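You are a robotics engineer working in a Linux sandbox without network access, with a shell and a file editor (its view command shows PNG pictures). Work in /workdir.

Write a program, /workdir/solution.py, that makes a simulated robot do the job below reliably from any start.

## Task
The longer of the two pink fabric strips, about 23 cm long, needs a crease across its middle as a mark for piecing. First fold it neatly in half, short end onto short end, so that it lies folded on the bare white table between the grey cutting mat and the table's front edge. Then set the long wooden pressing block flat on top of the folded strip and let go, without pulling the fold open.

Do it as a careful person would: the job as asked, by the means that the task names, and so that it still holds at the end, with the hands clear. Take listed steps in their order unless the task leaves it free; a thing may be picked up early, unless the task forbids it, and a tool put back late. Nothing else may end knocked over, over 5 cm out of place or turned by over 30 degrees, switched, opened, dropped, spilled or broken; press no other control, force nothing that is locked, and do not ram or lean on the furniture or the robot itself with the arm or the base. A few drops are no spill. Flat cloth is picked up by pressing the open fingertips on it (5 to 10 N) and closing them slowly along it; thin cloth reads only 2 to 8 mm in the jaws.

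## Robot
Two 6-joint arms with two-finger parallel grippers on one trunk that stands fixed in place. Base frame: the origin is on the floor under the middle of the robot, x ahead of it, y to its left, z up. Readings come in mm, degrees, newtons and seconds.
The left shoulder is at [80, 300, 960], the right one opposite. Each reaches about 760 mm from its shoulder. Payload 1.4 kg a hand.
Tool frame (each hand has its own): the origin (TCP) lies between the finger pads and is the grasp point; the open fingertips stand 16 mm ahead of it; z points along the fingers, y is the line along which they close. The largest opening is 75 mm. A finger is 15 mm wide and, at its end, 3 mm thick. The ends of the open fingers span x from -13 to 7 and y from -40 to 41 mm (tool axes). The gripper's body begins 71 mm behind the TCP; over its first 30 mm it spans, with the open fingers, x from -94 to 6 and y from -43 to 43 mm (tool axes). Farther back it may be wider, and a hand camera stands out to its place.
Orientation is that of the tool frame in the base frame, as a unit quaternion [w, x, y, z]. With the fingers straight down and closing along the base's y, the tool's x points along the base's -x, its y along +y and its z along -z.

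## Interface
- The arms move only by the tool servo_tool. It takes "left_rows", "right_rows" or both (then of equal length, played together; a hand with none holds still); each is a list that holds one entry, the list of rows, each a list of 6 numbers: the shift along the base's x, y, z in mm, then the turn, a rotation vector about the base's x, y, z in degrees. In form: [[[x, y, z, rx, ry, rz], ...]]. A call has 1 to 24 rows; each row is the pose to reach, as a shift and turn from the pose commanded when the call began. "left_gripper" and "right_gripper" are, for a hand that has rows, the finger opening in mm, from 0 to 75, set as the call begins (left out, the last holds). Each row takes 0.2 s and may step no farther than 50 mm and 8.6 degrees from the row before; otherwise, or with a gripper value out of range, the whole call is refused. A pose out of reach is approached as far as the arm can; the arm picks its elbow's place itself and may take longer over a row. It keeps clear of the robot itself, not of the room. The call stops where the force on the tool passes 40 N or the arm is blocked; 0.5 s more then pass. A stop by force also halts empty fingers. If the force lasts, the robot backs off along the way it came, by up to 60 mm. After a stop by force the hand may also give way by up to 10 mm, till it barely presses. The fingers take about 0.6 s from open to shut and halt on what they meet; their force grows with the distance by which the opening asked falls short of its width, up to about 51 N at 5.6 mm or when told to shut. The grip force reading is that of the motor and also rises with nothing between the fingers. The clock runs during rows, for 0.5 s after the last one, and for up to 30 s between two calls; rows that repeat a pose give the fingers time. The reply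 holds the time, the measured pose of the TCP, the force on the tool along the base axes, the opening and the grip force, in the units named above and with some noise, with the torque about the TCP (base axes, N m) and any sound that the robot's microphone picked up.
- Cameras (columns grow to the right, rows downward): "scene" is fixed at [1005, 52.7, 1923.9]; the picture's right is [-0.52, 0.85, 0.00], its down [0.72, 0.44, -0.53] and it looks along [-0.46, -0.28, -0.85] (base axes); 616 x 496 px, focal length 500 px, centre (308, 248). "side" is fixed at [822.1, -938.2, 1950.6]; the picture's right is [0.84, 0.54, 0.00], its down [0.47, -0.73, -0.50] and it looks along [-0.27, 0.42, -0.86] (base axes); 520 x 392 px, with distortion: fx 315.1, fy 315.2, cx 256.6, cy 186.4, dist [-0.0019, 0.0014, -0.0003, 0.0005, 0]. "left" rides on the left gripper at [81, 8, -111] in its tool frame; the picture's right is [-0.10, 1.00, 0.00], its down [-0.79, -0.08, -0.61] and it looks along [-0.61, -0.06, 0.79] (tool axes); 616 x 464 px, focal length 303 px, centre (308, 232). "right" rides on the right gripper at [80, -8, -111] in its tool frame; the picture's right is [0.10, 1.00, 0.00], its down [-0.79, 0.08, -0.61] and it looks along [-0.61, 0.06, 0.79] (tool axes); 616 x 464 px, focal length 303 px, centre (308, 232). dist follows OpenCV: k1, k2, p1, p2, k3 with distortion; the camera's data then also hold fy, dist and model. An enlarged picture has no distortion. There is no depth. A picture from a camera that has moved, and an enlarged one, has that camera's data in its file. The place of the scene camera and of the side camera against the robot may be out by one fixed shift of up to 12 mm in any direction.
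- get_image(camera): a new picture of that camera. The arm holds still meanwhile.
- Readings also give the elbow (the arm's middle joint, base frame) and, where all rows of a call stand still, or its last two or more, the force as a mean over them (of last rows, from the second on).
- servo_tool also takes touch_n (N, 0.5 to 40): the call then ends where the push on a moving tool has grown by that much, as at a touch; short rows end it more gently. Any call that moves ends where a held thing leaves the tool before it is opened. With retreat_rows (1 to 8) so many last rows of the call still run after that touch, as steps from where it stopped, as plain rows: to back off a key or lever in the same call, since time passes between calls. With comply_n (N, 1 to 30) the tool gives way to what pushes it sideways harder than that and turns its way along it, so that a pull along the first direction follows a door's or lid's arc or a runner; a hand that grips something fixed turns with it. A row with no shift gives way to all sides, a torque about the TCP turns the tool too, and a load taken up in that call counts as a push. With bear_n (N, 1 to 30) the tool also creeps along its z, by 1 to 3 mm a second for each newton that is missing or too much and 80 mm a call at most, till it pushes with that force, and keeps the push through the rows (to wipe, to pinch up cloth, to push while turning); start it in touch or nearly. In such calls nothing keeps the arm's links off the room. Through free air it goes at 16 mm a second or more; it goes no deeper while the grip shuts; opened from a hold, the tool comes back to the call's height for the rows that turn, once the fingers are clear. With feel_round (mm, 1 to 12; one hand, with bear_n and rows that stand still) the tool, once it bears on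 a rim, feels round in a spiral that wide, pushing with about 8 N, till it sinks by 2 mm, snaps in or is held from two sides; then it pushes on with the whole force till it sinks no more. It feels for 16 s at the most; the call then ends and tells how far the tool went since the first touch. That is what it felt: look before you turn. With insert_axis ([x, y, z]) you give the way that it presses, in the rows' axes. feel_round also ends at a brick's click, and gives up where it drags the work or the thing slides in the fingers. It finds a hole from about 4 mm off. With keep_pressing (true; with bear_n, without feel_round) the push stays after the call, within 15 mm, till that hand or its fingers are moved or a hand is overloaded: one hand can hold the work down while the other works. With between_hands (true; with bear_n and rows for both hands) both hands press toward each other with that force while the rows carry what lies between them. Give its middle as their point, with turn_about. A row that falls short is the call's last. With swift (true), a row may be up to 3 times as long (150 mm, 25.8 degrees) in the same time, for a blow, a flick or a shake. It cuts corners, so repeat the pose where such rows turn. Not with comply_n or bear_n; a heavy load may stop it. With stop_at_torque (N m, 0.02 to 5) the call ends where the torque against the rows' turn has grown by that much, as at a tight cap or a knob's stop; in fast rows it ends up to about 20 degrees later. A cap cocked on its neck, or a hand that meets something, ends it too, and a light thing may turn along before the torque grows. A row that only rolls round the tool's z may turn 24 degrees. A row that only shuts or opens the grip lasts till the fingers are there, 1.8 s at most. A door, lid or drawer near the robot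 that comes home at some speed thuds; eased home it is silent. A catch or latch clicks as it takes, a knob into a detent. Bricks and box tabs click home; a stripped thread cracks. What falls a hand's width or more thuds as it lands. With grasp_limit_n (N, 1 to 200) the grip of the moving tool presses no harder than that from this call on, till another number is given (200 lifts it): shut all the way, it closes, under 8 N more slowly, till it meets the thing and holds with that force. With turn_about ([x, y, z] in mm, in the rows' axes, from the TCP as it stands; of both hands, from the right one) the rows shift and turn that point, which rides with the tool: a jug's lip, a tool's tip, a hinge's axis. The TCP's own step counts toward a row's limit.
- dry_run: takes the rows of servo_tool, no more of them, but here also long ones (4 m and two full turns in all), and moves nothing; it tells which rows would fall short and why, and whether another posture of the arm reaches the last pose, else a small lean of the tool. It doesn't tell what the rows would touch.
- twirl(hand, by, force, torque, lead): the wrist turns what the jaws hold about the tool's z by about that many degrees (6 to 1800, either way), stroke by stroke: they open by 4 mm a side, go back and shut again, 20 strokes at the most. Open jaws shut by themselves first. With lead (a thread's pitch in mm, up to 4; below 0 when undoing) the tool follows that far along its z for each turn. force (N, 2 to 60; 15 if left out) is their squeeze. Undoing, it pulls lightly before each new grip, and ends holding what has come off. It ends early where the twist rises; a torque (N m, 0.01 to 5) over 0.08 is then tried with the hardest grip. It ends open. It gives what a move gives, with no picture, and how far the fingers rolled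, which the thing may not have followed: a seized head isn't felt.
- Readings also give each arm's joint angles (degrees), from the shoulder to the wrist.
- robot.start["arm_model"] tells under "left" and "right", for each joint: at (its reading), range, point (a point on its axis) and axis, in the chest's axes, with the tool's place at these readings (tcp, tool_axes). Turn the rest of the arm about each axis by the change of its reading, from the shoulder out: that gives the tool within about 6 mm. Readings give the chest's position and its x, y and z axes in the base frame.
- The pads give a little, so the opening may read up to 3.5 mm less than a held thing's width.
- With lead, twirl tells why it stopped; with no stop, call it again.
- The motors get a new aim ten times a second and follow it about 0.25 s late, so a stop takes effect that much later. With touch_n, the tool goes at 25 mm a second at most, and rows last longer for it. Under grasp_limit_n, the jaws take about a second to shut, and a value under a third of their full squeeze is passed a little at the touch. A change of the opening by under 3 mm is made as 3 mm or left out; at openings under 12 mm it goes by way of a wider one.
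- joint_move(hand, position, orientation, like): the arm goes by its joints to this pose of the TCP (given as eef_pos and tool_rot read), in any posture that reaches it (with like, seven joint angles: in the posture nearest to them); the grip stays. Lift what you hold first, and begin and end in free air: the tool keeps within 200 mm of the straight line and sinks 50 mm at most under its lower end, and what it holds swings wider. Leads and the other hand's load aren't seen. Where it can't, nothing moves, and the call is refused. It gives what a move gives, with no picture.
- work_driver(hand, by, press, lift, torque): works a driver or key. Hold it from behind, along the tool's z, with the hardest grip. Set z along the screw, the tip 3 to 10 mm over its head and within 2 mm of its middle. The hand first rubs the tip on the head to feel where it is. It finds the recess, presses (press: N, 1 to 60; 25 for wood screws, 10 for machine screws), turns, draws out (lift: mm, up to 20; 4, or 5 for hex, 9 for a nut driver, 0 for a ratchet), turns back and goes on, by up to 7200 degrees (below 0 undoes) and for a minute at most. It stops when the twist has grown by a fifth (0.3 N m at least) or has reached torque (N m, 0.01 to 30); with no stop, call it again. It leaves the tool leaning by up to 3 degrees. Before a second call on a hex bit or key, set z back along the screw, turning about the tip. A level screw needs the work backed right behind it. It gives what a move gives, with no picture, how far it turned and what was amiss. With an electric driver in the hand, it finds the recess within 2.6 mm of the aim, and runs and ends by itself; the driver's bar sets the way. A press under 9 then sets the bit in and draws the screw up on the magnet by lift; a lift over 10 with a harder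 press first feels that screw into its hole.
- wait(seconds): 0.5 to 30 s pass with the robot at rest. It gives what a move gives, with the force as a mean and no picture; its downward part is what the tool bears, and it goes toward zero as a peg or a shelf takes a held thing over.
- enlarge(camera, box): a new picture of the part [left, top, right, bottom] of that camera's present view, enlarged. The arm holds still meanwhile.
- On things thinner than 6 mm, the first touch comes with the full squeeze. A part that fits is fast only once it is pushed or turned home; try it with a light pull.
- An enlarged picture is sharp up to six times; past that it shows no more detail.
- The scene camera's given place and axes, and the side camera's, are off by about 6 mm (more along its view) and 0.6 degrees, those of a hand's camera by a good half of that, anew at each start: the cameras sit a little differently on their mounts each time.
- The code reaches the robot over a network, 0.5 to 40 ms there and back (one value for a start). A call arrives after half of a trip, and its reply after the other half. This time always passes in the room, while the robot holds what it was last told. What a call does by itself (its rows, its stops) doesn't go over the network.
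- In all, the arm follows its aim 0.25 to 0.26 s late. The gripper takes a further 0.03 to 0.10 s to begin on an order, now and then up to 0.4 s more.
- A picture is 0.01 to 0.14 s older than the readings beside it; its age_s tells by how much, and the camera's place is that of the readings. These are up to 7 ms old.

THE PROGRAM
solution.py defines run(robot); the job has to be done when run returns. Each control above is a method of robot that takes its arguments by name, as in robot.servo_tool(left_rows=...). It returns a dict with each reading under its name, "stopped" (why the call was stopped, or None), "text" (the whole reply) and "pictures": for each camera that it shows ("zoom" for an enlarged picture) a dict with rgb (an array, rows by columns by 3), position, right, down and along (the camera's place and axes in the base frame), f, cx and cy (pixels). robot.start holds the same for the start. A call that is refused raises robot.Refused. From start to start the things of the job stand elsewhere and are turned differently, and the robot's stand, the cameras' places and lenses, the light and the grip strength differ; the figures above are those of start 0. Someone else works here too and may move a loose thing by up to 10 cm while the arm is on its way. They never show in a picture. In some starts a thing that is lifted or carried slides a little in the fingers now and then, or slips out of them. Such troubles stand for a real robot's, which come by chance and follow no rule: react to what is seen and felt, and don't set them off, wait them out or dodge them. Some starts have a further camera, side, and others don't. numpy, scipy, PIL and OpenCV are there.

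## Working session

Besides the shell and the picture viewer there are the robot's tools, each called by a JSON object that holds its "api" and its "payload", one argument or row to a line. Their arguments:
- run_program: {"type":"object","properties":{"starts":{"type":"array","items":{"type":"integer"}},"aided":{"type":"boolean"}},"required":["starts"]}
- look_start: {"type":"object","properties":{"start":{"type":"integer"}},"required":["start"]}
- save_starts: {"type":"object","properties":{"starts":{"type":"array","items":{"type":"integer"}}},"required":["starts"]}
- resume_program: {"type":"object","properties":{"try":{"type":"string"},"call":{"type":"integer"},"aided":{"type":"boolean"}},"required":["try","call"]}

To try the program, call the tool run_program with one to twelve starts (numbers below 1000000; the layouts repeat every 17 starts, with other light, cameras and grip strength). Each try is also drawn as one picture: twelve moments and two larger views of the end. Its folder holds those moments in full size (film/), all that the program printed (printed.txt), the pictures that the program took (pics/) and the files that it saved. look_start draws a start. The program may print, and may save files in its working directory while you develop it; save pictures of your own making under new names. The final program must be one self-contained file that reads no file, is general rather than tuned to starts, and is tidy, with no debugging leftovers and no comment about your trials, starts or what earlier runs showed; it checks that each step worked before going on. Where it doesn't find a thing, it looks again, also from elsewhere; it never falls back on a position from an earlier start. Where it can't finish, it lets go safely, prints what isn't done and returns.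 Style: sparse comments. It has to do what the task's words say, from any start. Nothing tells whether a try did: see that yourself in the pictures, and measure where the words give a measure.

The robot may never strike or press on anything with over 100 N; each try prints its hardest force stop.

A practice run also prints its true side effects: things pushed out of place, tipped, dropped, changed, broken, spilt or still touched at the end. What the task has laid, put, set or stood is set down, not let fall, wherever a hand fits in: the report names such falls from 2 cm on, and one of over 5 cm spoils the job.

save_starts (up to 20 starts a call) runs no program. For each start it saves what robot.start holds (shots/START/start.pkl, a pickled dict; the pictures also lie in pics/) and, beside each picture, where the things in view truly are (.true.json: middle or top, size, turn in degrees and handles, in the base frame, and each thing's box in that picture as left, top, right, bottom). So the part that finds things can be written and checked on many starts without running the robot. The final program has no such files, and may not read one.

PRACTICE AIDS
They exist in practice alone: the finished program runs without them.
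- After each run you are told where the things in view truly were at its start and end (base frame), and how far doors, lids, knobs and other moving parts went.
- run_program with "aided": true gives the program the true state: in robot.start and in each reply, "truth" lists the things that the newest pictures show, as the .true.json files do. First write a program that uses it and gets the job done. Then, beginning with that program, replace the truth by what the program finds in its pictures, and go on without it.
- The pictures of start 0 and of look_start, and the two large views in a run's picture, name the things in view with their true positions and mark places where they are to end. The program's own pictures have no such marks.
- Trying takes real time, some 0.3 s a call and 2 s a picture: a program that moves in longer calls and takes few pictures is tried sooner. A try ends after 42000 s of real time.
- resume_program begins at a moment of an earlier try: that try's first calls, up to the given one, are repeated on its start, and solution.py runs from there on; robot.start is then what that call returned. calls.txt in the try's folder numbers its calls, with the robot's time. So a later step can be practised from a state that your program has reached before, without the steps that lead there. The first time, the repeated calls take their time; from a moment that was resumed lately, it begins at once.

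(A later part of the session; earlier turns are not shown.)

{"api": "run_program", "payload": {
  "starts": [0,14],
  "aided": true
}}

```text
start 0: the program ran to its end; ended at 73 s after 65 calls; force stops 0; side effects: none; picture: runs/010_start0/film.png
truly, at the start (base frame, mm): long pink fabric strip middle [470.0, -318.0, 880.0], its own corners [[458.0, -436.0, 880.0], [520.0, -425.0, 880.0], [482.0, -204.0, 880.0], [420.0, -207.0, 880.0]], 100% lying open; cutting table front strip top [425.0, -500.0, 880.0], turned -90.0 degrees; wooden pressing clapper middle [446.0, 33.0, 900.0], turned 71.0 degrees
truly, at the end (base frame, mm): long pink fabric strip middle [449.0, -266.0, 880.0], its own corners [[411.0, -221.0, 881.0], [455.0, -214.0, 881.0], [476.0, -210.0, 880.0], [414.0, -211.0, 880.0]], 58% lying open; cutting table front strip top [425.0, -500.0, 880.0], turned -90.0 degrees; wooden pressing clapper middle [455.0, -282.0, 901.0], turned 98.0 degrees

start 14: the program ran to its end; ended at 63 s after 62 calls; force stops 0; side effects: none; picture: runs/010_start14/film.png
truly, at the start (base frame, mm): long pink fabric strip middle [470.0, -318.0, 880.0], its own corners [[458.0, -436.0, 880.0], [520.0, -425.0, 880.0], [482.0, -204.0, 880.0], [420.0, -207.0, 880.0]], 100% lying open; cutting table front strip top [425.0, -500.0, 880.0], turned -90.0 degrees; wooden pressing clapper middle [417.0, -139.0, 900.0], turned -112.0 degrees
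truly, at the end (base frame, mm): long pink fabric strip middle [460.0, -336.0, 880.0], its own corners [[428.0, -295.0, 881.0], [472.0, -286.0, 881.0], [476.0, -277.0, 880.0], [414.0, -283.0, 880.0]], 54% lying open; cutting table front strip top [425.0, -500.0, 880.0], turned -90.0 degrees; wooden pressing clapper middle [466.0, -336.0, 901.0], turned -74.0 degrees
```

```bash
cd /workdir && ls && cat build.sh && wc -l src/*.py dev/*.py && cat src/10_vision.py
```

```text
__pycache__
build.sh
dev
pics
runs
shots
solution.py
src
start0
tmp
#!/bin/bash
cd /workdir
cat src/*.py > solution.py
if [ "$1" != final ]; then
  echo '_QUIET = ("view", "across", "hover", "grasp_pose", "set_pose", "frame", "in_band", "clearance")' >> solution.py
  cat dev/overlay.py >> solution.py
  [ -n "$1" ] && cat "$1" >> solution.py
fi
python3 -m py_compile solution.py
  304 src/10_vision.py
  152 src/20_arm.py
  304 src/30_job.py
   14 dev/crop.py
   23 dev/e1.py
   36 dev/e2.py
   52 dev/e3.py
   56 dev/e4.py
   74 dev/e5.py
   29 dev/kin.py
   73 dev/lib0.py
   84 dev/lib1.py
   14 dev/mont.py
   63 dev/overlay.py
   41 dev/vis0.py
   47 dev/vis1.py
 1366 total
"""Fold the long pink strip in half and set the wooden pressing block on the fold."""
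from collections import namedtuple
from itertools import product

import cv2
import numpy as np
from scipy import ndimage
from scipy.optimize import least_squares
from scipy.spatial.transform import Rotation

STRIP_LENGTH = 230.0
BLOCK_LENGTH, BLOCK_WIDE, BLOCK_NARROW, BLOCK_HEIGHT = 200.0, 68.0, 53.0, 40.0
TIP = np.array([0.0, 0.0, 16.0])
X, Y, UP = np.eye(3)

Block = namedtuple("Block", "foot yaw score")
Line = namedtuple("Line", "point inward")


class Unfinished(Exception):
    pass


# ---- geometry ----

def unit(v):
    return np.asarray(v, float) / (np.linalg.norm(v) + 1e-12)


def flat(v):
    return np.asarray(v, float) * [1, 1, 0]


def turn(degrees):
    return Rotation.from_rotvec(degrees, degrees=True).as_matrix()


def turn_of(R):
    return Rotation.from_matrix(R).as_rotvec(degrees=True)


def heading(v):
    return np.degrees(np.arctan2(v[1], v[0]))


def direction(yaw):
    return turn(UP * yaw) @ X


def wrap(angle, period=360):
    return (angle + period / 2) % period - period / 2


def tool_axes(yaw, lean, roll=0.0):
    """Fingers down, leaning toward the heading yaw and closing across it."""
    return turn(UP * yaw) @ turn(X * roll) @ turn(-Y * lean) @ np.diag([-1.0, 1.0, -1.0])


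def project(pic, points):
    d = np.asarray(points, float) - pic["position"]
    depth = np.maximum(d @ pic["along"], 5.0)
    return np.stack([pic["cx"] + pic["f"] * (d @ pic["right"]) / depth,
                     pic["cy"] + pic["f"] * (d @ pic["down"]) / depth], -1)


def on_plane(pic, uv, z):
    uv = (np.asarray(uv, float) - [pic["cx"], pic["cy"]]) / pic["f"]
    ray = pic["along"] + uv[..., :1] * pic["right"] + uv[..., 1:] * pic["down"]
    return pic["position"] + ray * (z - pic["position"][2]) / np.minimum(ray[..., 2:], -0.02)


def moved(pic, R=np.eye(3), pivot=np.zeros(3), shift=np.zeros(3)):
    axes = {k: R @ pic[k] for k in ("right", "down", "along")}
    return {**pic, **axes, "position": pivot + R @ (pic["position"] - pivot) + shift}


def hull_gap(points, p, n):
    """Signed distances of border points p, with normals n, from the like-facing sides of a convex hull."""
    poly = points[cv2.convexHull(points.astype(np.float32), returnPoints=False)[:, 0]]
    t = np.roll(poly, -1, 0) - poly
    sides = np.c_[t[:, 1], -t[:, 0]] / (np.linalg.norm(t, axis=1, keepdims=True) + 1e-9)
    gap = p @ sides.T - (sides * poly).sum(1)
    facing = n @ sides.T
    return np.where(facing > np.minimum(0.75, facing.max(1, keepdims=True) - 0.01), gap, -1e9).max(1)


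def robust_fit(gaps, sigma, scales=(10, 2, 0.6), start=None):
    """Parameters, each held near zero by its sigma, that bring most gaps to zero."""
    sigma = np.asarray(sigma, float)
    x = np.zeros(len(sigma)) if start is None else start / sigma
    for scale in scales:
        def residual(x):
            g = gaps(x * sigma)
            return np.r_[np.sign(g) * np.sqrt(np.log1p((g / scale) ** 2)) * np.sqrt(60 / len(g)), x]
        x = least_squares(residual, x, max_nfev=25, ftol=1e-4).x
    return x * sigma


# ---- pictures ----

def balanced(pic):
    """Adds the picture scaled so that the white table reads 1 in each colour."""
    rgb = pic["rgb"].astype(np.float32)
    few = rgb[::4, ::4].reshape(-1, 3)
    white = np.median(few[few.min(1) >= np.percentile(few.min(1), 75)], axis=0)
    return {**pic, "colour": rgb / np.maximum(white, 1)}


def sample(image, uv):
    return ndimage.map_coordinates(image, [uv[..., 1], uv[..., 0]], order=1, mode="nearest")


def pinkness(c):
    return (c[..., 0] + 0.5 * c[..., 2] - 1.5 * c[..., 1]) / (c.sum(-1) + 0.1)


def woodness(c):
    return (c[..., 0] - c[..., 2]) / (c.sum(-1) + 0.1)


def tidy(mask, close):
    mask = cv2.morphologyEx(mask.astype(np.uint8), cv2.MORPH_CLOSE, np.ones((close, close), np.uint8))
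    return cv2.morphologyEx(mask, cv2.MORPH_OPEN, np.ones((3, 3), np.uint8)) > 0


def pink_mask(pic):
    c = cv2.GaussianBlur(pic["colour"], (0, 0), 0.8)
    r, g, b = c[..., 0], c[..., 1], c[..., 2]
    return tidy((pinkness(c) > 0.08) & (b > 0.97 * g) & (r > b) & (r > 0.25), 5)


def wood_mask(pic):
    c = cv2.GaussianBlur(pic["colour"], (0, 0), 0.8)
    r, g, b = c[..., 0], c[..., 1], c[..., 2]
    return tidy((woodness(c) > 0.06) & (g > 1.08 * b) & (r > g) & (b > 0.25 * r) & (r > 0.2), 3)


def blobs(mask, least):
    count, labels, stats, _ = cv2.connectedComponentsWithStats(mask.astype(np.uint8))
    return [labels == k for k in np.argsort(-stats[:, 4]) if k and stats[k, 4] >= least]


def pixels(mask):
    return np.argwhere(mask)[:, ::-1].astype(float)


def filled(pic, points):
    mask = np.zeros(pic["rgb"].shape[:2], np.uint8)
    uv = np.clip(project(pic, points), -5000, 5000)
    cv2.fillConvexPoly(mask, cv2.convexHull(np.round(uv).astype(np.int32)), 1)
    return mask > 0


def outline(pic, mask, tone, brighter):
    """Sub-pixel border points and outward normals of a mask, where nothing dark hides its edge."""
    found = cv2.findContours(mask.astype(np.uint8), cv2.RETR_EXTERNAL, cv2.CHAIN_APPROX_NONE)[0]
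    contours = [c[:, 0].astype(float) for c in found if len(c) > 20]
    if not contours:
        return np.zeros((0, 2)), np.zeros((0, 2))
    p = np.vstack(contours)
    t = np.vstack([np.roll(c, -4, 0) - np.roll(c, 4, 0) for c in contours])
    n = np.c_[-t[:, 1], t[:, 0]] / (np.linalg.norm(t, axis=1, keepdims=True) + 1e-9)
    steps = np.arange(-6, 5.01, 0.5)
    across = p[:, None] + steps[:, None] * n[:, None]
    profile = sample(tone(pic["colour"]), across)
    inner, outer = profile[:, :5].mean(1), profile[:, -4:].mean(1)
    level = (profile - outer[:, None]) / np.maximum(inner - outer, 1e-3)[:, None]
    shift = steps[0] - 0.25 + 0.5 * np.clip((level - 0.3) / 0.4, 0, 1).sum(1)
    light = sample(pic["colour"].mean(2), across)
    keep = (light[:, -6:].min(1) > brighter * np.median(light[:, :5])) & (inner - outer > 0.04) & (abs(shift) < 3.5)
    keep &= (p > 5).all(1) & (p < np.array(mask.shape[::-1]) - 6).all(1)
    return (p + shift[:, None] * n)[keep], n[keep]


def laid_out(pic, p, n, z):
    """Border points and their normals, carried from the picture onto a level plane."""
    points = on_plane(pic, p, z)
    t = on_plane(pic, p + np.c_[-n[:, 1], n[:, 0]], z) - points
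    normals = np.c_[t[:, 1], -t[:, 0]] / (np.linalg.norm(t, axis=1, keepdims=True) + 1e-9)
    normals *= np.sign((normals * (on_plane(pic, p + n, z) - points)[:, :2]).sum(1))[:, None]
    return points[:, :2], normals


# ---- the strip and the table ----

def ends(quad):
    return quad[:2].mean(0), quad[2:].mean(0)


def length_of(quad):
    return np.linalg.norm(np.subtract(*ends(quad)))


def width_of(quad):
    return cv2.contourArea(quad[:, :2].astype(np.float32)) / length_of(quad)


def rectangle(points, z):
    box = cv2.boxPoints(cv2.minAreaRect(points[:, :2].astype(np.float32))).astype(float)
    if np.linalg.norm(box[0] - box[1]) > np.linalg.norm(box[1] - box[2]):
        box = np.roll(box, 1, 0)
    return np.c_[box, np.full(4, z)]


def open_strip(pic):
    """Corners of the long strip lying open on the white table; its length gives its distance."""
    z = pic["position"][2] - 1000
    for blob in blobs(pink_mask(pic), 120):
        box = rectangle(on_plane(pic, pixels(blob), z), z)
        around = ndimage.binary_dilation(blob, iterations=7) & ~ndimage.binary_dilation(blob, iterations=3)
        p, n = outline(pic, blob, pinkness, 0.85)
        if not 2.8 < length_of(box) / width_of(box) < 4.6 or len(p) < 40 or np.median(pic["colour"][around]) < 0.65:
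            continue
        p, n = laid_out(pic, p, n, z)
        mm = length_of(box) / STRIP_LENGTH
        x = robust_fit(lambda x: hull_gap(box[:, :2] + x.reshape(4, 2) * mm, p, n) / mm, [20] * 8, (4, 1))
        quad = box + np.c_[x.reshape(4, 2) * mm, np.zeros(4)]
        good = p[abs(hull_gap(quad[:, :2], p, n)) < 2.5 * mm]
        rim = np.vstack([np.linspace(a, b, 12)[1:-1, :2] for a, b in zip(quad, np.roll(quad, -1, 0))])
        seen = np.linalg.norm(rim[:, None] - good, axis=2).min(1, initial=1e9) < 6 * mm
        if seen.reshape(4, -1).mean(1).min() >= 0.5 and 3.2 < length_of(quad) / width_of(quad) < 4.2:
            return pic["position"] + (quad - pic["position"]) * STRIP_LENGTH / length_of(quad)
    return None


def white_edge(pic, middle, side):
    """The nearest long line, before (side -1) or behind (+1) the middle, at which the white table ends."""
    c = cv2.GaussianBlur(pic["colour"], (0, 0), 0.8)
    white = np.log(c.min(2) + 0.05) - 3 * abs(woodness(c))
    white[ndimage.binary_dilation(pink_mask(pic), iterations=2)] = 0
    offsets, along = np.arange(-20, 330, 2.0), np.arange(-260, 261, 8.0)
    best = None
    for yaw in np.arange(-12, 12.1, 1):
        out = side * direction(yaw)
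        grid = middle + offsets[:, None, None] * out + along[:, None] * direction(yaw + 90)
        values = sample(white, project(pic, grid))
        drop = np.percentile(values[:-5] - values[5:], 40, axis=1)
        k = int(np.argmax(drop > 0.2))
        k += int(np.argmax(drop[k:k + 8]))
        score = np.clip(values[k] - values[k + 5], 0, 0.4).mean() - offsets[k] / 500
        if drop[k] > 0.2 and (best is None or score > best[0]):
            best = score, Line(middle + (offsets[k] + 5) * out, -out)


def inside(line, points):
    return (points - line.point) @ line.inward


# ---- the block ----

def block_shape(corner=13.0, edge=5.0):
    points = []
    for (end, width), side in product(((1, BLOCK_WIDE), (-1, BLOCK_NARROW)), (1, -1)):
        for a, (z, inset) in product(np.radians([0, 30, 60, 90]),
                                     ((0, 2), (2, 0), (BLOCK_HEIGHT - edge, 0), (BLOCK_HEIGHT, 0.6 * edge))):
            points.append([end * (BLOCK_LENGTH / 2 - corner + (corner - inset) * np.cos(a)),
                           side * (width / 2 - corner + (corner - inset) * np.sin(a)), z])
    return np.array(points)


BLOCK_SHAPE = block_shape()


def block_points(block):
    return BLOCK_SHAPE @ turn(UP * block.yaw).T + block.foot


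def find_block(pic, z, front, z_sigma=0.1, guess=None):
    """The pose of the block on the table at height z that best explains a wood-coloured patch."""
    height, width = pic["rgb"].shape[:2]
    ground = on_plane(pic, np.stack(np.meshgrid(np.arange(width), np.arange(height)), -1), z)
    over_table = inside(front, ground) > 0
    wood = wood_mask(pic) & over_table
    visible = over_table & (wood | (pic["colour"].max(2) > 0.4))
    best = None
    for blob in blobs(wood, 150)[:5]:
        box = rectangle(on_plane(pic, pixels(blob)[::3], z + BLOCK_HEIGHT / 2), z)
        if not (60 < length_of(box) < 420 and 25 < width_of(box) < 160):
            continue
        p, n = outline(pic, blob, woodness, 0.5)
        keep = sample(over_table.astype(np.float32), p + 3 * n) > 0.9
        p, n = p[keep], n[keep]
        if len(p) < 40:
            continue
        p, n = p[::1 + len(p) // 300], n[::1 + len(p) // 300]
        mm = pic["f"] / np.linalg.norm(box.mean(0) - pic["position"])
        starts = [(box.mean(0), heading(np.subtract(*ends(box))))]
        if guess is not None:
            starts.append((flat(guess.foot) + z * UP, guess.yaw))
        for (foot, yaw), flip in product(starts, (0, 180)):
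            def posed(x):
                return Block(foot + x[:3], yaw + flip + x[3], 0)

            def gaps(x):
                return hull_gap(project(pic, block_points(posed(x))), p, n) / mm

            x = robust_fit(gaps, [80, 80, z_sigma, 30], (12, 3, 1))
            shape = filled(pic, block_points(posed(x)))
            overlap = (shape & blob).sum() / max(((shape & visible & (blob | ~wood)) | blob).sum(), 1)
            score = overlap * np.exp(-(gaps(x) / 3) ** 2).mean()
            if (shape & blob).sum() > 0.3 * shape.sum() and (best is None or score > best.score):
                best = posed(x)._replace(score=score)
    return best if best is not None and best.score > 0.5 else None
```

```bash
cd /workdir && cat src/20_arm.py && cat src/30_job.py
```

```text
# ---- the arm ----

class Kinematics:
    def __init__(self, start, side):
        model = start["arm_model"][side]
        use = [i for i, (low, high) in enumerate(model["range"]) if high > low]
        chest, origin = np.array(start["chest axes"], float), np.array(start["chest position"], float)
        self.rest = np.array(model["at"], float)[use]
        self.low, self.high = np.array(model["range"], float)[use].T
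        self.points = np.array(model["point"], float)[use] @ chest + origin
        self.axes = np.array([unit(a) for a in np.array(model["axis"], float)[use] @ chest])
        self.tool = Rotation.from_matrix((np.array(model["tool_axes"], float) @ chest).T).as_matrix()
        self.tip = np.array(model["tcp"], float) @ chest + origin + self.tool @ TIP
        self.base = self.points[0]

    def forward(self, q):
        R, t, points, axes = np.eye(3), np.zeros(3), [], []
        for step, point, axis in zip(turn(self.axes * (q - self.rest)[:, None]), self.points, self.axes):
            points.append(R @ point + t)
            axes.append(R @ axis)
            R, t = R @ step, R @ (point - step @ point) + t
        return R @ self.tip + t, R @ self.tool, np.array(points), np.array(axes)

    def margin(self, tip, axes):
        """Degrees left to the nearest joint limit or the stretched elbow; negative out of reach."""
        q = self.rest.copy()
        for _ in range(30):
            at, R, points, joint_axes = self.forward(q)
            error = np.r_[tip - at, 200 * np.radians(turn_of(axes @ R.T))]
            if np.linalg.norm(error) < 0.3:
                return min((q - self.low).min(), (self.high - q).min(), q[2] - 22)
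            J = np.vstack([np.cross(joint_axes, at - points).T, 200 * joint_axes.T])
            step = np.degrees(np.linalg.solve(J.T @ J + 50 * np.eye(len(q)), J.T @ error))
            q += step * min(1, 25 / abs(step).max())
        return -90.0


class Hand:
    """Moves the point between the fingertips. Orientations are true ones, as far as the camera has shown."""

    def __init__(self, robot, side):
        self.robot, self.side = robot, side
        self.arm = Kinematics(robot.start, side)
        self.mount = None
        self.skew = np.zeros(3)
        self.read(robot.start)
        self.home = self.tip, self.axes
        self.calibrate(robot.start["pictures"].get(side))

    def read(self, reply):
        w, x, y, z = reply[self.side + "_tool_rot"]
        self.rot = Rotation.from_quat([x, y, z, w]).as_matrix()
        self.tcp = np.array(reply[self.side + "_eef_pos"], float)
        self.tip = self.tcp + self.rot @ TIP
        self.width = reply[self.side + "_width"]
        self.stopped = reply.get("stopped")

    def bearing(self, tip):
        return heading(tip - self.arm.base)

    def error(self, tip):
        """Turn from the read to the true orientation; it swings round with the arm."""
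        return turn(turn(UP * self.bearing(tip)) @ self.skew)

    def correct(self, degrees):
        self.skew = turn(-UP * self.bearing(self.tip)) @ turn_of(turn(degrees) @ self.error(self.tip))

    @property
    def axes(self):
        return self.error(self.tip) @ self.rot

    def margin(self, tip, axes):
        return self.arm.margin(tip, self.error(tip).T @ axes)

    def calibrate(self, pic):
        """Finds how the camera sits on its mount from where it sees the two fingertips."""
        if pic is None or self.width < 40:
            return
        corners = np.array([self.tcp + self.rot @ [5.5, s * (self.width / 2 + 1.9), 16] for s in (-1, 1)])
        grey = cv2.GaussianBlur(pic["rgb"].max(2).astype(np.float32), (0, 0), 0.6)
        seen = []
        for u, v in project(pic, corners).astype(int) - 22:
            window = cv2.resize(grey[v:v + 60, u:u + 45], None, fx=4, fy=4, interpolation=cv2.INTER_CUBIC)
            dark, light = np.percentile(window, [8, 70])
            fingers = [b for b in blobs(window < dark + 0.4 * (light - dark), 500) if b[-1].any()]
            if not fingers or light < 1.6 * dark:
                return
            rows, columns = np.nonzero(fingers[0])
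            seen.append([u + columns[rows < rows.min() + 6].mean() / 4 - 0.4, v + rows.min() / 4 - 0.5])
        fit = least_squares(lambda d: np.r_[2 * (project(pic, corners - self.rot @ d) - seen).ravel(), d / 3], np.zeros(3))
        if fit.cost < 20:
            self.mount = fit.x

    def look(self):
        pic = self.robot.get_image(camera=self.side)["pictures"][self.side]
        if self.mount is None:
            self.calibrate(pic)
        if self.mount is not None:
            pic = moved(pic, shift=self.rot @ self.mount)
        return balanced(moved(pic, self.error(self.tip), self.tip))

    def servo(self, rows, grip=None, **options):
        options[self.side + "_rows"] = [np.asarray(rows, float).tolist()]
        if grip is not None:
            options[self.side + "_gripper"] = float(grip)
        self.read(self.robot.servo_tool(**options))

    def move(self, tip, axes=None, step=30.0, grip=None):
        """One straight move; False if it was stopped."""
        goal = self.rot if axes is None else self.error(tip).T @ axes
        start, rot, swing = self.tip, self.rot, turn_of(goal @ self.rot.T)
        count = int(max(1, np.ceil(np.linalg.norm(tip - start) / step), np.ceil(np.linalg.norm(swing) / min(6, step / 2.5))))
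        poses = [(start + (tip - start) * f, turn(swing * f) @ rot) for f in np.arange(1, count + 1) / count]
        last_tcp, last_rot = self.tcp, self.rot
        for i in range(0, count, 24):
            self.servo([np.r_[p - R @ TIP - last_tcp, turn_of(R @ last_rot.T)] for p, R in poses[i:i + 24]], grip)
            if self.stopped:
                return False
            p, last_rot = poses[i:i + 24][-1]
            last_tcp = p - last_rot @ TIP
        return True

    def place(self, tip, axes=None, within=2.0, tries=3, **how):
        """A move, and more for what the soft joints leave over."""
        axes = self.axes if axes is None else axes
        for _ in range(tries):
            if not self.move(tip, axes, **how):
                return False
            if np.linalg.norm(self.tip - tip) < within:
                break
        return True

    def grip(self, width, rows=4, **options):
        self.servo(np.zeros((rows, 6)), width, **options)

    def pressing(self, force):
        # The arm bends outward under an upward load, so the push is aimed a little inward.
        axis = unit(-UP - 0.3 * direction(self.bearing(self.tip)))
        return {"bear_n": force, "insert_axis": axis.tolist()}

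    def land(self, force, lowest):
        """Creeps down until it rests with that force; False if nothing bears it above the lowest height."""
        for _ in range(8):
            height = self.tip[2]
            self.servo(np.zeros((6, 6)), **self.pressing(force))
            if self.tip[2] < lowest:
                return False
            if height - self.tip[2] < 0.6:
                return True
        return False


# ---- the job ----

PINCH_OPEN = 26.0
PINCH_BEYOND = 4.0
PINCH_LEAN = 12.0
PINCH_ROLL = 1.0
PINCH_FORCE = 7.0
FOLD_LOOP = 8.0
BLOCK_CLEARANCE = 40.0
GRASP_HEIGHT = 13.0
CARRY_HEIGHT = 26.0

Fold = namedtuple("Fold", "middle along overhang sideways")
Grasp = namedtuple("Grasp", "hand yaw lean roll offset")


def gap_between(a, b):
    """Distance on the table between two convex things; negative if they overlap."""
    hulls = [cv2.convexHull(p[:, :2].astype(np.float32)) for p in (a, b)]
    return min(-cv2.pointPolygonTest(h, tuple(map(float, p)), True) for h, o in (hulls, hulls[::-1]) for p in o[:, 0])


class Job:
    def __init__(self, robot):
        self.robot = robot
        self.hands = {side: Hand(robot, side) for side in ("left", "right")}
        self.cameras = [c for c in ("scene", "side") if c in robot.start["pictures"]]
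        self.shifts = {c: np.zeros(3) for c in self.cameras}
        self.hand = self.table = self.strip = self.block = self.front = self.mat = None

    # -- looking --

    def view(self, camera, centre=None, radius=170):
        """A picture from a fixed camera, enlarged round the centre if one is given."""
        if centre is None:
            return balanced(moved(self.robot.get_image(camera=camera)["pictures"][camera], shift=self.shifts[camera]))
        wide = moved(self.robot.start["pictures"][camera], shift=self.shifts[camera])
        height, width = wide["rgb"].shape[:2]
        half = wide["f"] * radius / np.linalg.norm(centre - wide["position"]) * np.array([1, height / width])
        middle = np.clip(project(wide, centre), half, [width, height] - half)
        box = [int(v) for v in np.r_[middle - half, middle + half]]
        return balanced(moved(self.robot.enlarge(camera=camera, box=box)["pictures"]["zoom"], shift=self.shifts[camera]))

    def survey(self):
        """Finds the strip, the table's height, the bare band and the block."""
        wides, found = {}, {}
        for camera in self.cameras:
            wides[camera] = self.view(camera)
            quad = open_strip(wides[camera])
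            if quad is not None:
                close = open_strip(self.view(camera, quad.mean(0), 190))
                found[camera] = quad if close is None else close
        if not found:
            raise Unfinished("the long pink strip was not found")
        # A strip that is partly hidden seems farther away, so the highest estimate is the best.
        self.strip = max(found.values(), key=lambda quad: quad[0, 2])
        self.hand = hand = self.hands["left" if self.strip[:, 1].mean() > 0 else "right"]
        middle = self.strip.mean(0)
        self.hover(hand, middle - 25 * direction(hand.bearing(middle)) + 115 * UP, self.across(self.strip), 18)
        self.fit_strip([30, 30, 30, 3, 3, 3])
        self.table = self.strip[0, 2]
        for camera, quad in found.items():
            seen = on_plane(wides[camera], project(wides[camera], quad), self.table)
            self.shifts[camera] = self.strip.mean(0) - seen.mean(0)
        views = [moved(wides[c], shift=self.shifts[c]) for c in self.cameras]
        middle = self.strip.mean(0)
        edges = [[e for e in (white_edge(v, middle, side) for v in views) if e] for side in (-1, 1)]
        if not all(edges):
            raise Unfinished("the bare table between the mat and the front edge was not found")
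        self.front, self.mat = (min(e, key=lambda line: inside(line, middle)) for e in edges)
        self.block = self.best_block(views)

    def best_block(self, views):
        seen = [b for b in (find_block(v, self.table, self.front) for v in views) if b]
        return max(seen, key=lambda b: b.score, default=None)

    def across(self, quad):
        """Heading across the strip, away from the arm."""
        yaw = heading(np.subtract(*ends(quad))) + 90
        return self.hand.bearing(quad.mean(0)) + wrap(yaw - self.hand.bearing(quad.mean(0)), 180)

    def fit_strip(self, sigma):
        """Updates the strip's place and the hand's true orientation from the open strip's outline."""
        pic, tip = self.hand.look(), self.hand.tip
        expected = project(pic, self.strip.mean(0))
        patches = blobs(pink_mask(pic), 1500)
        if not patches:
            return False
        p, n = outline(pic, min(patches, key=lambda b: np.linalg.norm(pixels(b).mean(0) - expected)), pinkness, 0.85)
        if len(p) < 100:
            return False

        def gaps(x):
            return hull_gap(project(moved(pic, turn(x[3:]), tip), self.strip + x[:3]), p, n)

        x = robust_fit(gaps, sigma, (10, 2, 0.5))
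        if (abs(gaps(x)) < 1.5).mean() < 0.7:
            return False
        self.strip = self.strip + x[:3]
        self.hand.correct(x[3:])
        return True

    def hover(self, hand, tip, yaw, lean, **how):
        """Goes to a point in free air, leaning as much more as the reach needs."""
        lean = next((a for a in np.arange(lean, 55, 4) if hand.margin(tip, tool_axes(yaw, a)) > 4), lean)
        if not hand.move(tip, tool_axes(yaw, lean), **how):
            raise Unfinished("the arm met something on its way")

    # -- folding --

    def pinch(self):
        """Takes the strip's first end: one fingertip stands just beyond it, the other slides the cloth against it."""
        hand = self.hand
        yaw = self.across(self.strip)
        along = unit(np.subtract(*ends(self.strip)[::-1]))
        axes = tool_axes(yaw, PINCH_LEAN, PINCH_ROLL * np.sign(along @ direction(yaw + 90)))

        def spot():
            return ends(self.strip)[0] + along * (PINCH_OPEN / 2 - PINCH_BEYOND) + 2 * direction(yaw)

        self.hover(hand, spot() + 50 * along + 65 * UP, yaw, PINCH_LEAN, grip=PINCH_OPEN)
        self.fit_strip([30, 30, 4, 1, 1, 2])
        hand.place(spot() + 18 * UP, axes, 3, 2, step=15)
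        self.fit_strip([10, 10, 3, 0.7, 0.7, 1])
        hand.place(spot() + 11 * UP, axes, 1.5, 2)
        if not hand.land(PINCH_FORCE, self.strip[0, 2] - 12):
            raise Unfinished("the table was not felt where it was seen")
        self.table = hand.tip[2] - 1.5
        self.strip[:, 2] = self.table
        self.fit_strip([10, 10, 0.3, 0.7, 1, 1])
        off = hand.tip - spot()
        aside = (hand.tip - ends(self.strip)[0]) @ direction(yaw)
        hand.grip(0, 8, **hand.pressing(PINCH_FORCE))
        return aside

    def fit_far_end(self, yaw_sigma):
        """Follows the part of the strip that still lies on the table beyond the hand."""
        pic = self.hand.look()
        near, far = ends(self.strip)
        along = unit(far - near)
        patches = [b for b in blobs(pink_mask(pic), 800) if (b & filled(pic, self.strip)).any()]
        if not patches:
            return False
        p, n = laid_out(pic, *outline(pic, np.any(patches, axis=0), pinkness, 0.85), self.table)
        keep = (p - self.hand.tip[:2]) @ along[:2] > 10
        p, n = p[keep], n[keep]
        if len(p) < 40:
            return False

        def posed(x):
            return (self.strip - far) @ turn(UP * x[2]).T + far + [x[0], x[1], 0]

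        x = robust_fit(lambda x: hull_gap(posed(x)[:, :2], p, n), [40, 40, yaw_sigma], (10, 2, 0.7))
        if (abs(hull_gap(posed(x)[:, :2], p, n)) < 2).mean() < 0.5:
            return False
        self.strip = posed(x)
        return True

    def overhang(self, pic):
        """How far the upper layer will reach past the lower one, judged by where the crease lies."""
        near, far = ends(self.strip)
        along = unit(far - near)
        patch = max(blobs(pink_mask(pic), 800), key=lambda b: (b & filled(pic, self.strip)).sum())
        points = on_plane(pic, pixels(patch), self.table + 5) - far
        points = points[abs(points @ np.cross(along, UP)) < 20]
        return length_of(self.strip) + 2 * np.percentile(points @ along, 0.2) - FOLD_LOOP

    def carry_over(self, aside):
        hand = self.hand

        def pose(short, height):
            near, far = ends(self.strip)
            yaw = self.across(self.strip)
            return far - short * unit(far - near) + aside * direction(yaw) + height * UP, tool_axes(yaw, PINCH_LEAN)

        hand.move(*pose(length_of(self.strip) - 25, 50), step=8)
        hand.move(*pose(length_of(self.strip) / 2, 88), step=10)
        self.fit_far_end(15)
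        hand.move(*pose(55, 42), step=8)
        self.fit_far_end(2)
        short = 28
        for _ in range(4):
            hand.place(*pose(short, 11), 2, 2, step=5)
            over = self.overhang(hand.look())
            if over > -2:
                break
            short = (ends(self.strip)[1] - hand.tip) @ unit(np.subtract(*ends(self.strip)[::-1])) + over
        hand.grip(22)
        hand.move(hand.tip + 60 * UP, step=8)

    def inspect_fold(self):
        hand = self.hand
        near, far = ends(self.strip)
        along, yaw = unit(far - near), self.across(self.strip)
        self.hover(hand, far - 40 * along + 25 * direction(yaw) + 60 * UP, yaw, PINCH_LEAN)
        over = self.overhang(hand.look())
        return Fold(far - along * length_of(self.strip) / 4, along, over, 0)

    def fold_strip(self):
        if self.block is not None:
            first, second = (np.linalg.norm(e - self.block.foot) for e in ends(self.strip))
            if first < second:
                self.strip = np.roll(self.strip, 2, 0)
        aside = self.pinch()
        if self.hand.width < 0.6:
            raise Unfinished("the strip's end could not be pinched")
        if self.block is not None:
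            along = unit(np.subtract(*ends(self.strip)[::-1]))
            points = block_points(self.block)
            drag = next((d for d in range(0, 100, 5) if gap_between(self.strip - (d + 8) * along, points) > BLOCK_CLEARANCE), 100)
            if drag:
                self.hand.move(self.hand.tip + 30 * UP, step=8)
                self.hand.move(self.hand.tip - drag * along, step=8)
                self.strip = self.strip - drag * along
        self.carry_over(aside)
        return self.inspect_fold()

    # -- the block --

    def grasp_pose(self, grasp, block):
        yaw = grasp.yaw + wrap(block.yaw - grasp.yaw, 180)
        tip = block.foot + 4 * direction(block.yaw) + grasp.offset * direction(yaw) + GRASP_HEIGHT * UP
        return tip, tool_axes(yaw, grasp.lean, grasp.roll)

    def set_pose(self, grasp, foot, yaw):
        """The best-reached pose of the hand that holds the block at that place, with its margin."""
        options = []
        for change, flip in product((0, -6, 6), (0, 180)):
            tip = foot + grasp.offset * direction(yaw + change + flip) + GRASP_HEIGHT * UP
            axes = tool_axes(yaw + change + flip, grasp.lean)
            margin = min(grasp.hand.margin(tip, axes), grasp.hand.margin(tip + 45 * UP, axes))
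            if margin > 3:
                options.append((abs(change) + abs(wrap(yaw + flip - grasp.yaw)) / 10, tip, axes))
        return min(options, key=lambda o: o[0])[1:] if options else None

    def plan_grasp(self, hand, block, foot, yaw):
        choices = product((10, 18, 26, 34, 42), (0, -15), (0, 180))
        for lean, offset, flip in sorted(choices, key=lambda c: c[0] + abs(c[1])):
            grasp = Grasp(hand, block.yaw + flip, lean, 0, offset)
            tip, axes = self.grasp_pose(grasp, block)
            poses = (tip, tip + (CARRY_HEIGHT + 8) * UP, tip - axes[:, 2] * 55 / -axes[2, 2])
            if all(hand.margin(p, axes) > 3 for p in poses) and self.set_pose(grasp, foot, yaw):
                return grasp
        return None

    def pick_block(self, grasp):
        hand = grasp.hand

        def above(height):
            tip, axes = self.grasp_pose(grasp, self.block)
            return tip - axes[:, 2] * height / -axes[2, 2], axes

        hand.move(hand.tip + UP * max(0, self.table + 75 - hand.tip[2]), grip=75)
        hand.move(*above(70))
        for height in (55, 38, 38, 38):
            seen = find_block(hand.look(), self.table, self.front, 2, self.block)
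            if seen is None:
                return False
            self.block = seen
            tip, axes = above(height)
            if height < 50 and abs((hand.tip - tip) @ axes[:, 1]) < 1.5 and np.linalg.norm(hand.tip - tip) < 6:
                break
            hand.place(tip, axes, 2, 2, step=12)
        hand.move(*above(18), step=6)
        hand.place(*above(0), 3, 2, step=6)
        hand.grip(0, 6)
        return BLOCK_NARROW - 6 < hand.width < BLOCK_WIDE

    def set_block(self, grasp, foot, yaw):
        hand = grasp.hand
        height = hand.tip[2] - self.table
        hand.place(hand.tip + CARRY_HEIGHT * UP, None, 4, 3, step=6)
        hand.look()
        tip, axes = self.set_pose(grasp, foot, yaw)
        tip = tip + (height - GRASP_HEIGHT) * UP
        hand.place(tip + CARRY_HEIGHT * UP, axes, 3, 3, step=14)
        hand.look()
        hand.place(tip + 12 * UP, axes, 2.5, 2, step=5)
        hand.land(4, tip[2] - 12)
        hand.look()
        hand.grip(75, 5)
        hand.look()
        hand.move(hand.tip - hand.axes[:, 2] * 75, step=8)
        hand.look()

    def do(self):
        self.survey()
        fold = self.fold_strip()
        yaw = heading(fold.along)
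        grasp = self.plan_grasp(self.hand, self.block, fold.middle, yaw)
        if not self.pick_block(grasp):
            raise Unfinished("the block could not be taken")
        self.set_block(grasp, fold.middle, yaw)
        self.hand.move(self.hand.home[0], self.hand.home[1])
        self.best_block([self.view(c, fold.middle) for c in self.cameras])


def run(robot):
    try:
        Job(robot).do()
    except Unfinished as reason:
        print("Not done:", reason)
```

```bash
cd /workdir && cat dev/overlay.py && cat dev/crop.py dev/mont.py && ls runs runs/010_start0 runs/010_start0/*/ | head -100
```

```text
# ======== dev overlay ========
import pickle as _pickle, time as _time, traceback as _tb
np.set_printoptions(precision=1, suppress=True, linewidth=220)
_F = open("log.txt", "w")
_PICS = []
def log(*a):
    print(*a, file=_F, flush=True)
def _short(v):
    if isinstance(v, dict): return "pic"
    if isinstance(v, Hand): return v.side
    if isinstance(v, np.ndarray): return str(v.round(1).tolist()) if v.size <= 12 and v.shape != (3, 3) else "arr"
    if isinstance(v, (float, np.floating)): return f"{v:.2f}"
    if isinstance(v, (tuple, list)): return "(" + ", ".join(_short(x) for x in v[:8]) + ")"
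    return str(v)
def _trace(owner, name, extra=None):
    f = owner[name] if isinstance(owner, dict) else getattr(owner, name, None)
    if f is None: return
    def g(*a, **k):
        r = f(*a, **k)
        log(f"> {name} -> {_short(r)}", extra(*a) if extra else "")
        return r
    if isinstance(owner, dict): owner[name] = g
    else: setattr(owner, name, g)
class _Spy:
    def __init__(s, robot):
        s.r, s.start, s.Refused, s.n, s.seen = robot, robot.start, robot.Refused, 0, {}
    def __getattr__(s, name):
        def call(**k):
            r = getattr(s.r, name)(**k); s.n += 1
            if name == "servo_tool":
                side = "right" if "right_rows" in k else "left"
                rows = k[side + "_rows"][0]
                log(f"  #{s.n} t={r['time']} {side[0]} n={len(rows)} d={np.array(rows[-1])} g={k.get(side + '_gripper')} b={k.get('bear_n')} tcp={r[side + '_eef_pos']} F={r.get(side + '_mean force', r[side + '_wrist_force'])} w={r[side + '_width']}/{r[side + '_finger_force']}",
                    "REACH" if "out of reach" in r["text"] else "", (r["stopped"] or "")[:110])
            elif name != "wait":
                log(f"  #{s.n} {name} {k.get('camera')}")
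            for o in r.get("truth") or []:
                d = (o.get("own_corners"), o["top_z"]) if "pink" in o["name"] else (o["centre"], o["yaw"], o["tilt"]) if "clapper" in o["name"] else None
                if d and s.seen.get(o["name"]) != d:
                    s.seen[o["name"]] = d
                    log("    TRUE", o["name"][:9], str(d).replace(".0", ""))
            return r
        return call
_look = Hand.look
def _look2(self):
    pic = _look(self)
    _PICS.append((self.robot.n, {k: v for k, v in pic.items() if k != "colour"}, self.tip, self.axes, self.width))
    return pic
Hand.look = _look2
for _n in ("find_block", "open_strip", "white_edge"):
    _trace(globals(), _n)
for _n in [n for n in vars(Job) if callable(getattr(Job, n)) and not n.startswith("_") and n not in _QUIET]:
    _trace(Job, _n, (lambda j, *a: f"ends={_short(ends(j.strip))} skew={j.hand.skew} tip={j.hand.tip}") if _n.startswith("fit") or _n == "pinch" else None)
_run = run
def run(robot):
    t = _time.process_time()
    try:
        _run(_Spy(robot))
    finally:
        log("cpu", round(_time.process_time() - t, 1))
        _pickle.dump(_PICS, open("pics.pkl", "wb"))
import sys, cv2, numpy as np, glob
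# crop.py out box(l,t,r,b) scale idxlist run...
out = sys.argv[1]; l, t, r, b = map(int, sys.argv[2].split(',')); sc = float(sys.argv[3]); idx = [int(i) for i in sys.argv[4].split(',')]
rows = []
for run in sys.argv[5:]:
    fs = [f for f in sorted(glob.glob(f'runs/{run}/pics/*_right.png')) if '000_' not in f]
    row = []
    for i in idx:
        im = cv2.imread(fs[i])[t:b, l:r] if -len(fs) <= i < len(fs) else np.zeros((b - t, r - l, 3), np.uint8)
        im = cv2.resize(im, None, fx=sc, fy=sc, interpolation=cv2.INTER_CUBIC)
        cv2.putText(im, f'{run} {i}', (4, 14), 0, .45, (0, 0, 255), 1)
        row.append(im)
    rows.append(np.hstack(row))
cv2.imwrite(out, np.vstack(rows))
import sys, cv2, numpy as np, os
out, cols = sys.argv[1], int(sys.argv[2])
W = int(os.environ.get('W', 616)); H = int(W * 0.78)
ims = []
for f in sys.argv[3:]:
    im = cv2.imread(f)
    s = min(W / im.shape[1], H / im.shape[0])
    im = cv2.resize(im, None, fx=s, fy=s, interpolation=cv2.INTER_AREA)
    c = np.zeros((H, W, 3), np.uint8); c[:im.shape[0], :im.shape[1]] = im[:H, :W]
    parts = f.split('/')
    cv2.putText(c, (parts[1] + ' ' if len(parts) > 2 else '') + parts[-1][:-4], (4, 16), 0, .5, (0, 0, 255), 1)
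    ims.append(c)
while len(ims) % cols: ims.append(np.zeros_like(ims[0]))
cv2.imwrite(out, np.vstack([np.hstack(ims[i:i + cols]) for i in range(0, len(ims), cols)]))
runs:
002_start0
003_start14
004_start14
005_start0
005_start10
005_start17
005_start5
005_start6
005_start9
006_start0
006_start10
006_start17
006_start5
006_start6
006_start9
007_start0
007_start10
007_start17
010_start0
010_start14

runs/010_start0:
calls.txt
film
film.png
log.txt
pics
pics.pkl
printed.txt
solution.py

runs/010_start0/film/:
00_0s.png
01_0s.png
02_12s.png
03_19s.png
04_25s.png
05_31s.png
06_41s.png
07_48s.png
08_55s.png
09_61s.png
10_73s.png
11_73s.png

runs/010_start0/pics/:
000_left.json
000_left.png
000_right.json
000_right.png
000_scene.json
000_scene.png
000_side.json
000_side.png
001_scene.json
001_scene.png
002_zoom.json
002_zoom.png
003_side.json
003_side.png
004_zoom.json
004_zoom.png
006_right.json
006_right.png
008_right.json
008_right.png
012_right.json
012_right.png
018_right.json
018_right.png
023_right.json
023_right.png
025_right.json
025_right.png
029_right.json
029_right.png
032_right.json
032_right.png
037_right.json
037_right.png
041_right.json
041_right.png
044_right.json
044_right.png
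048_right.json
048_right.png
056_right.json
056_right.png
061_right.json
061_right.png
068_right.json
068_right.png
071_right.json
071_right.png
073_right.json
073_right.png
076_zoom.json
076_zoom.png
077_zoom.json
```

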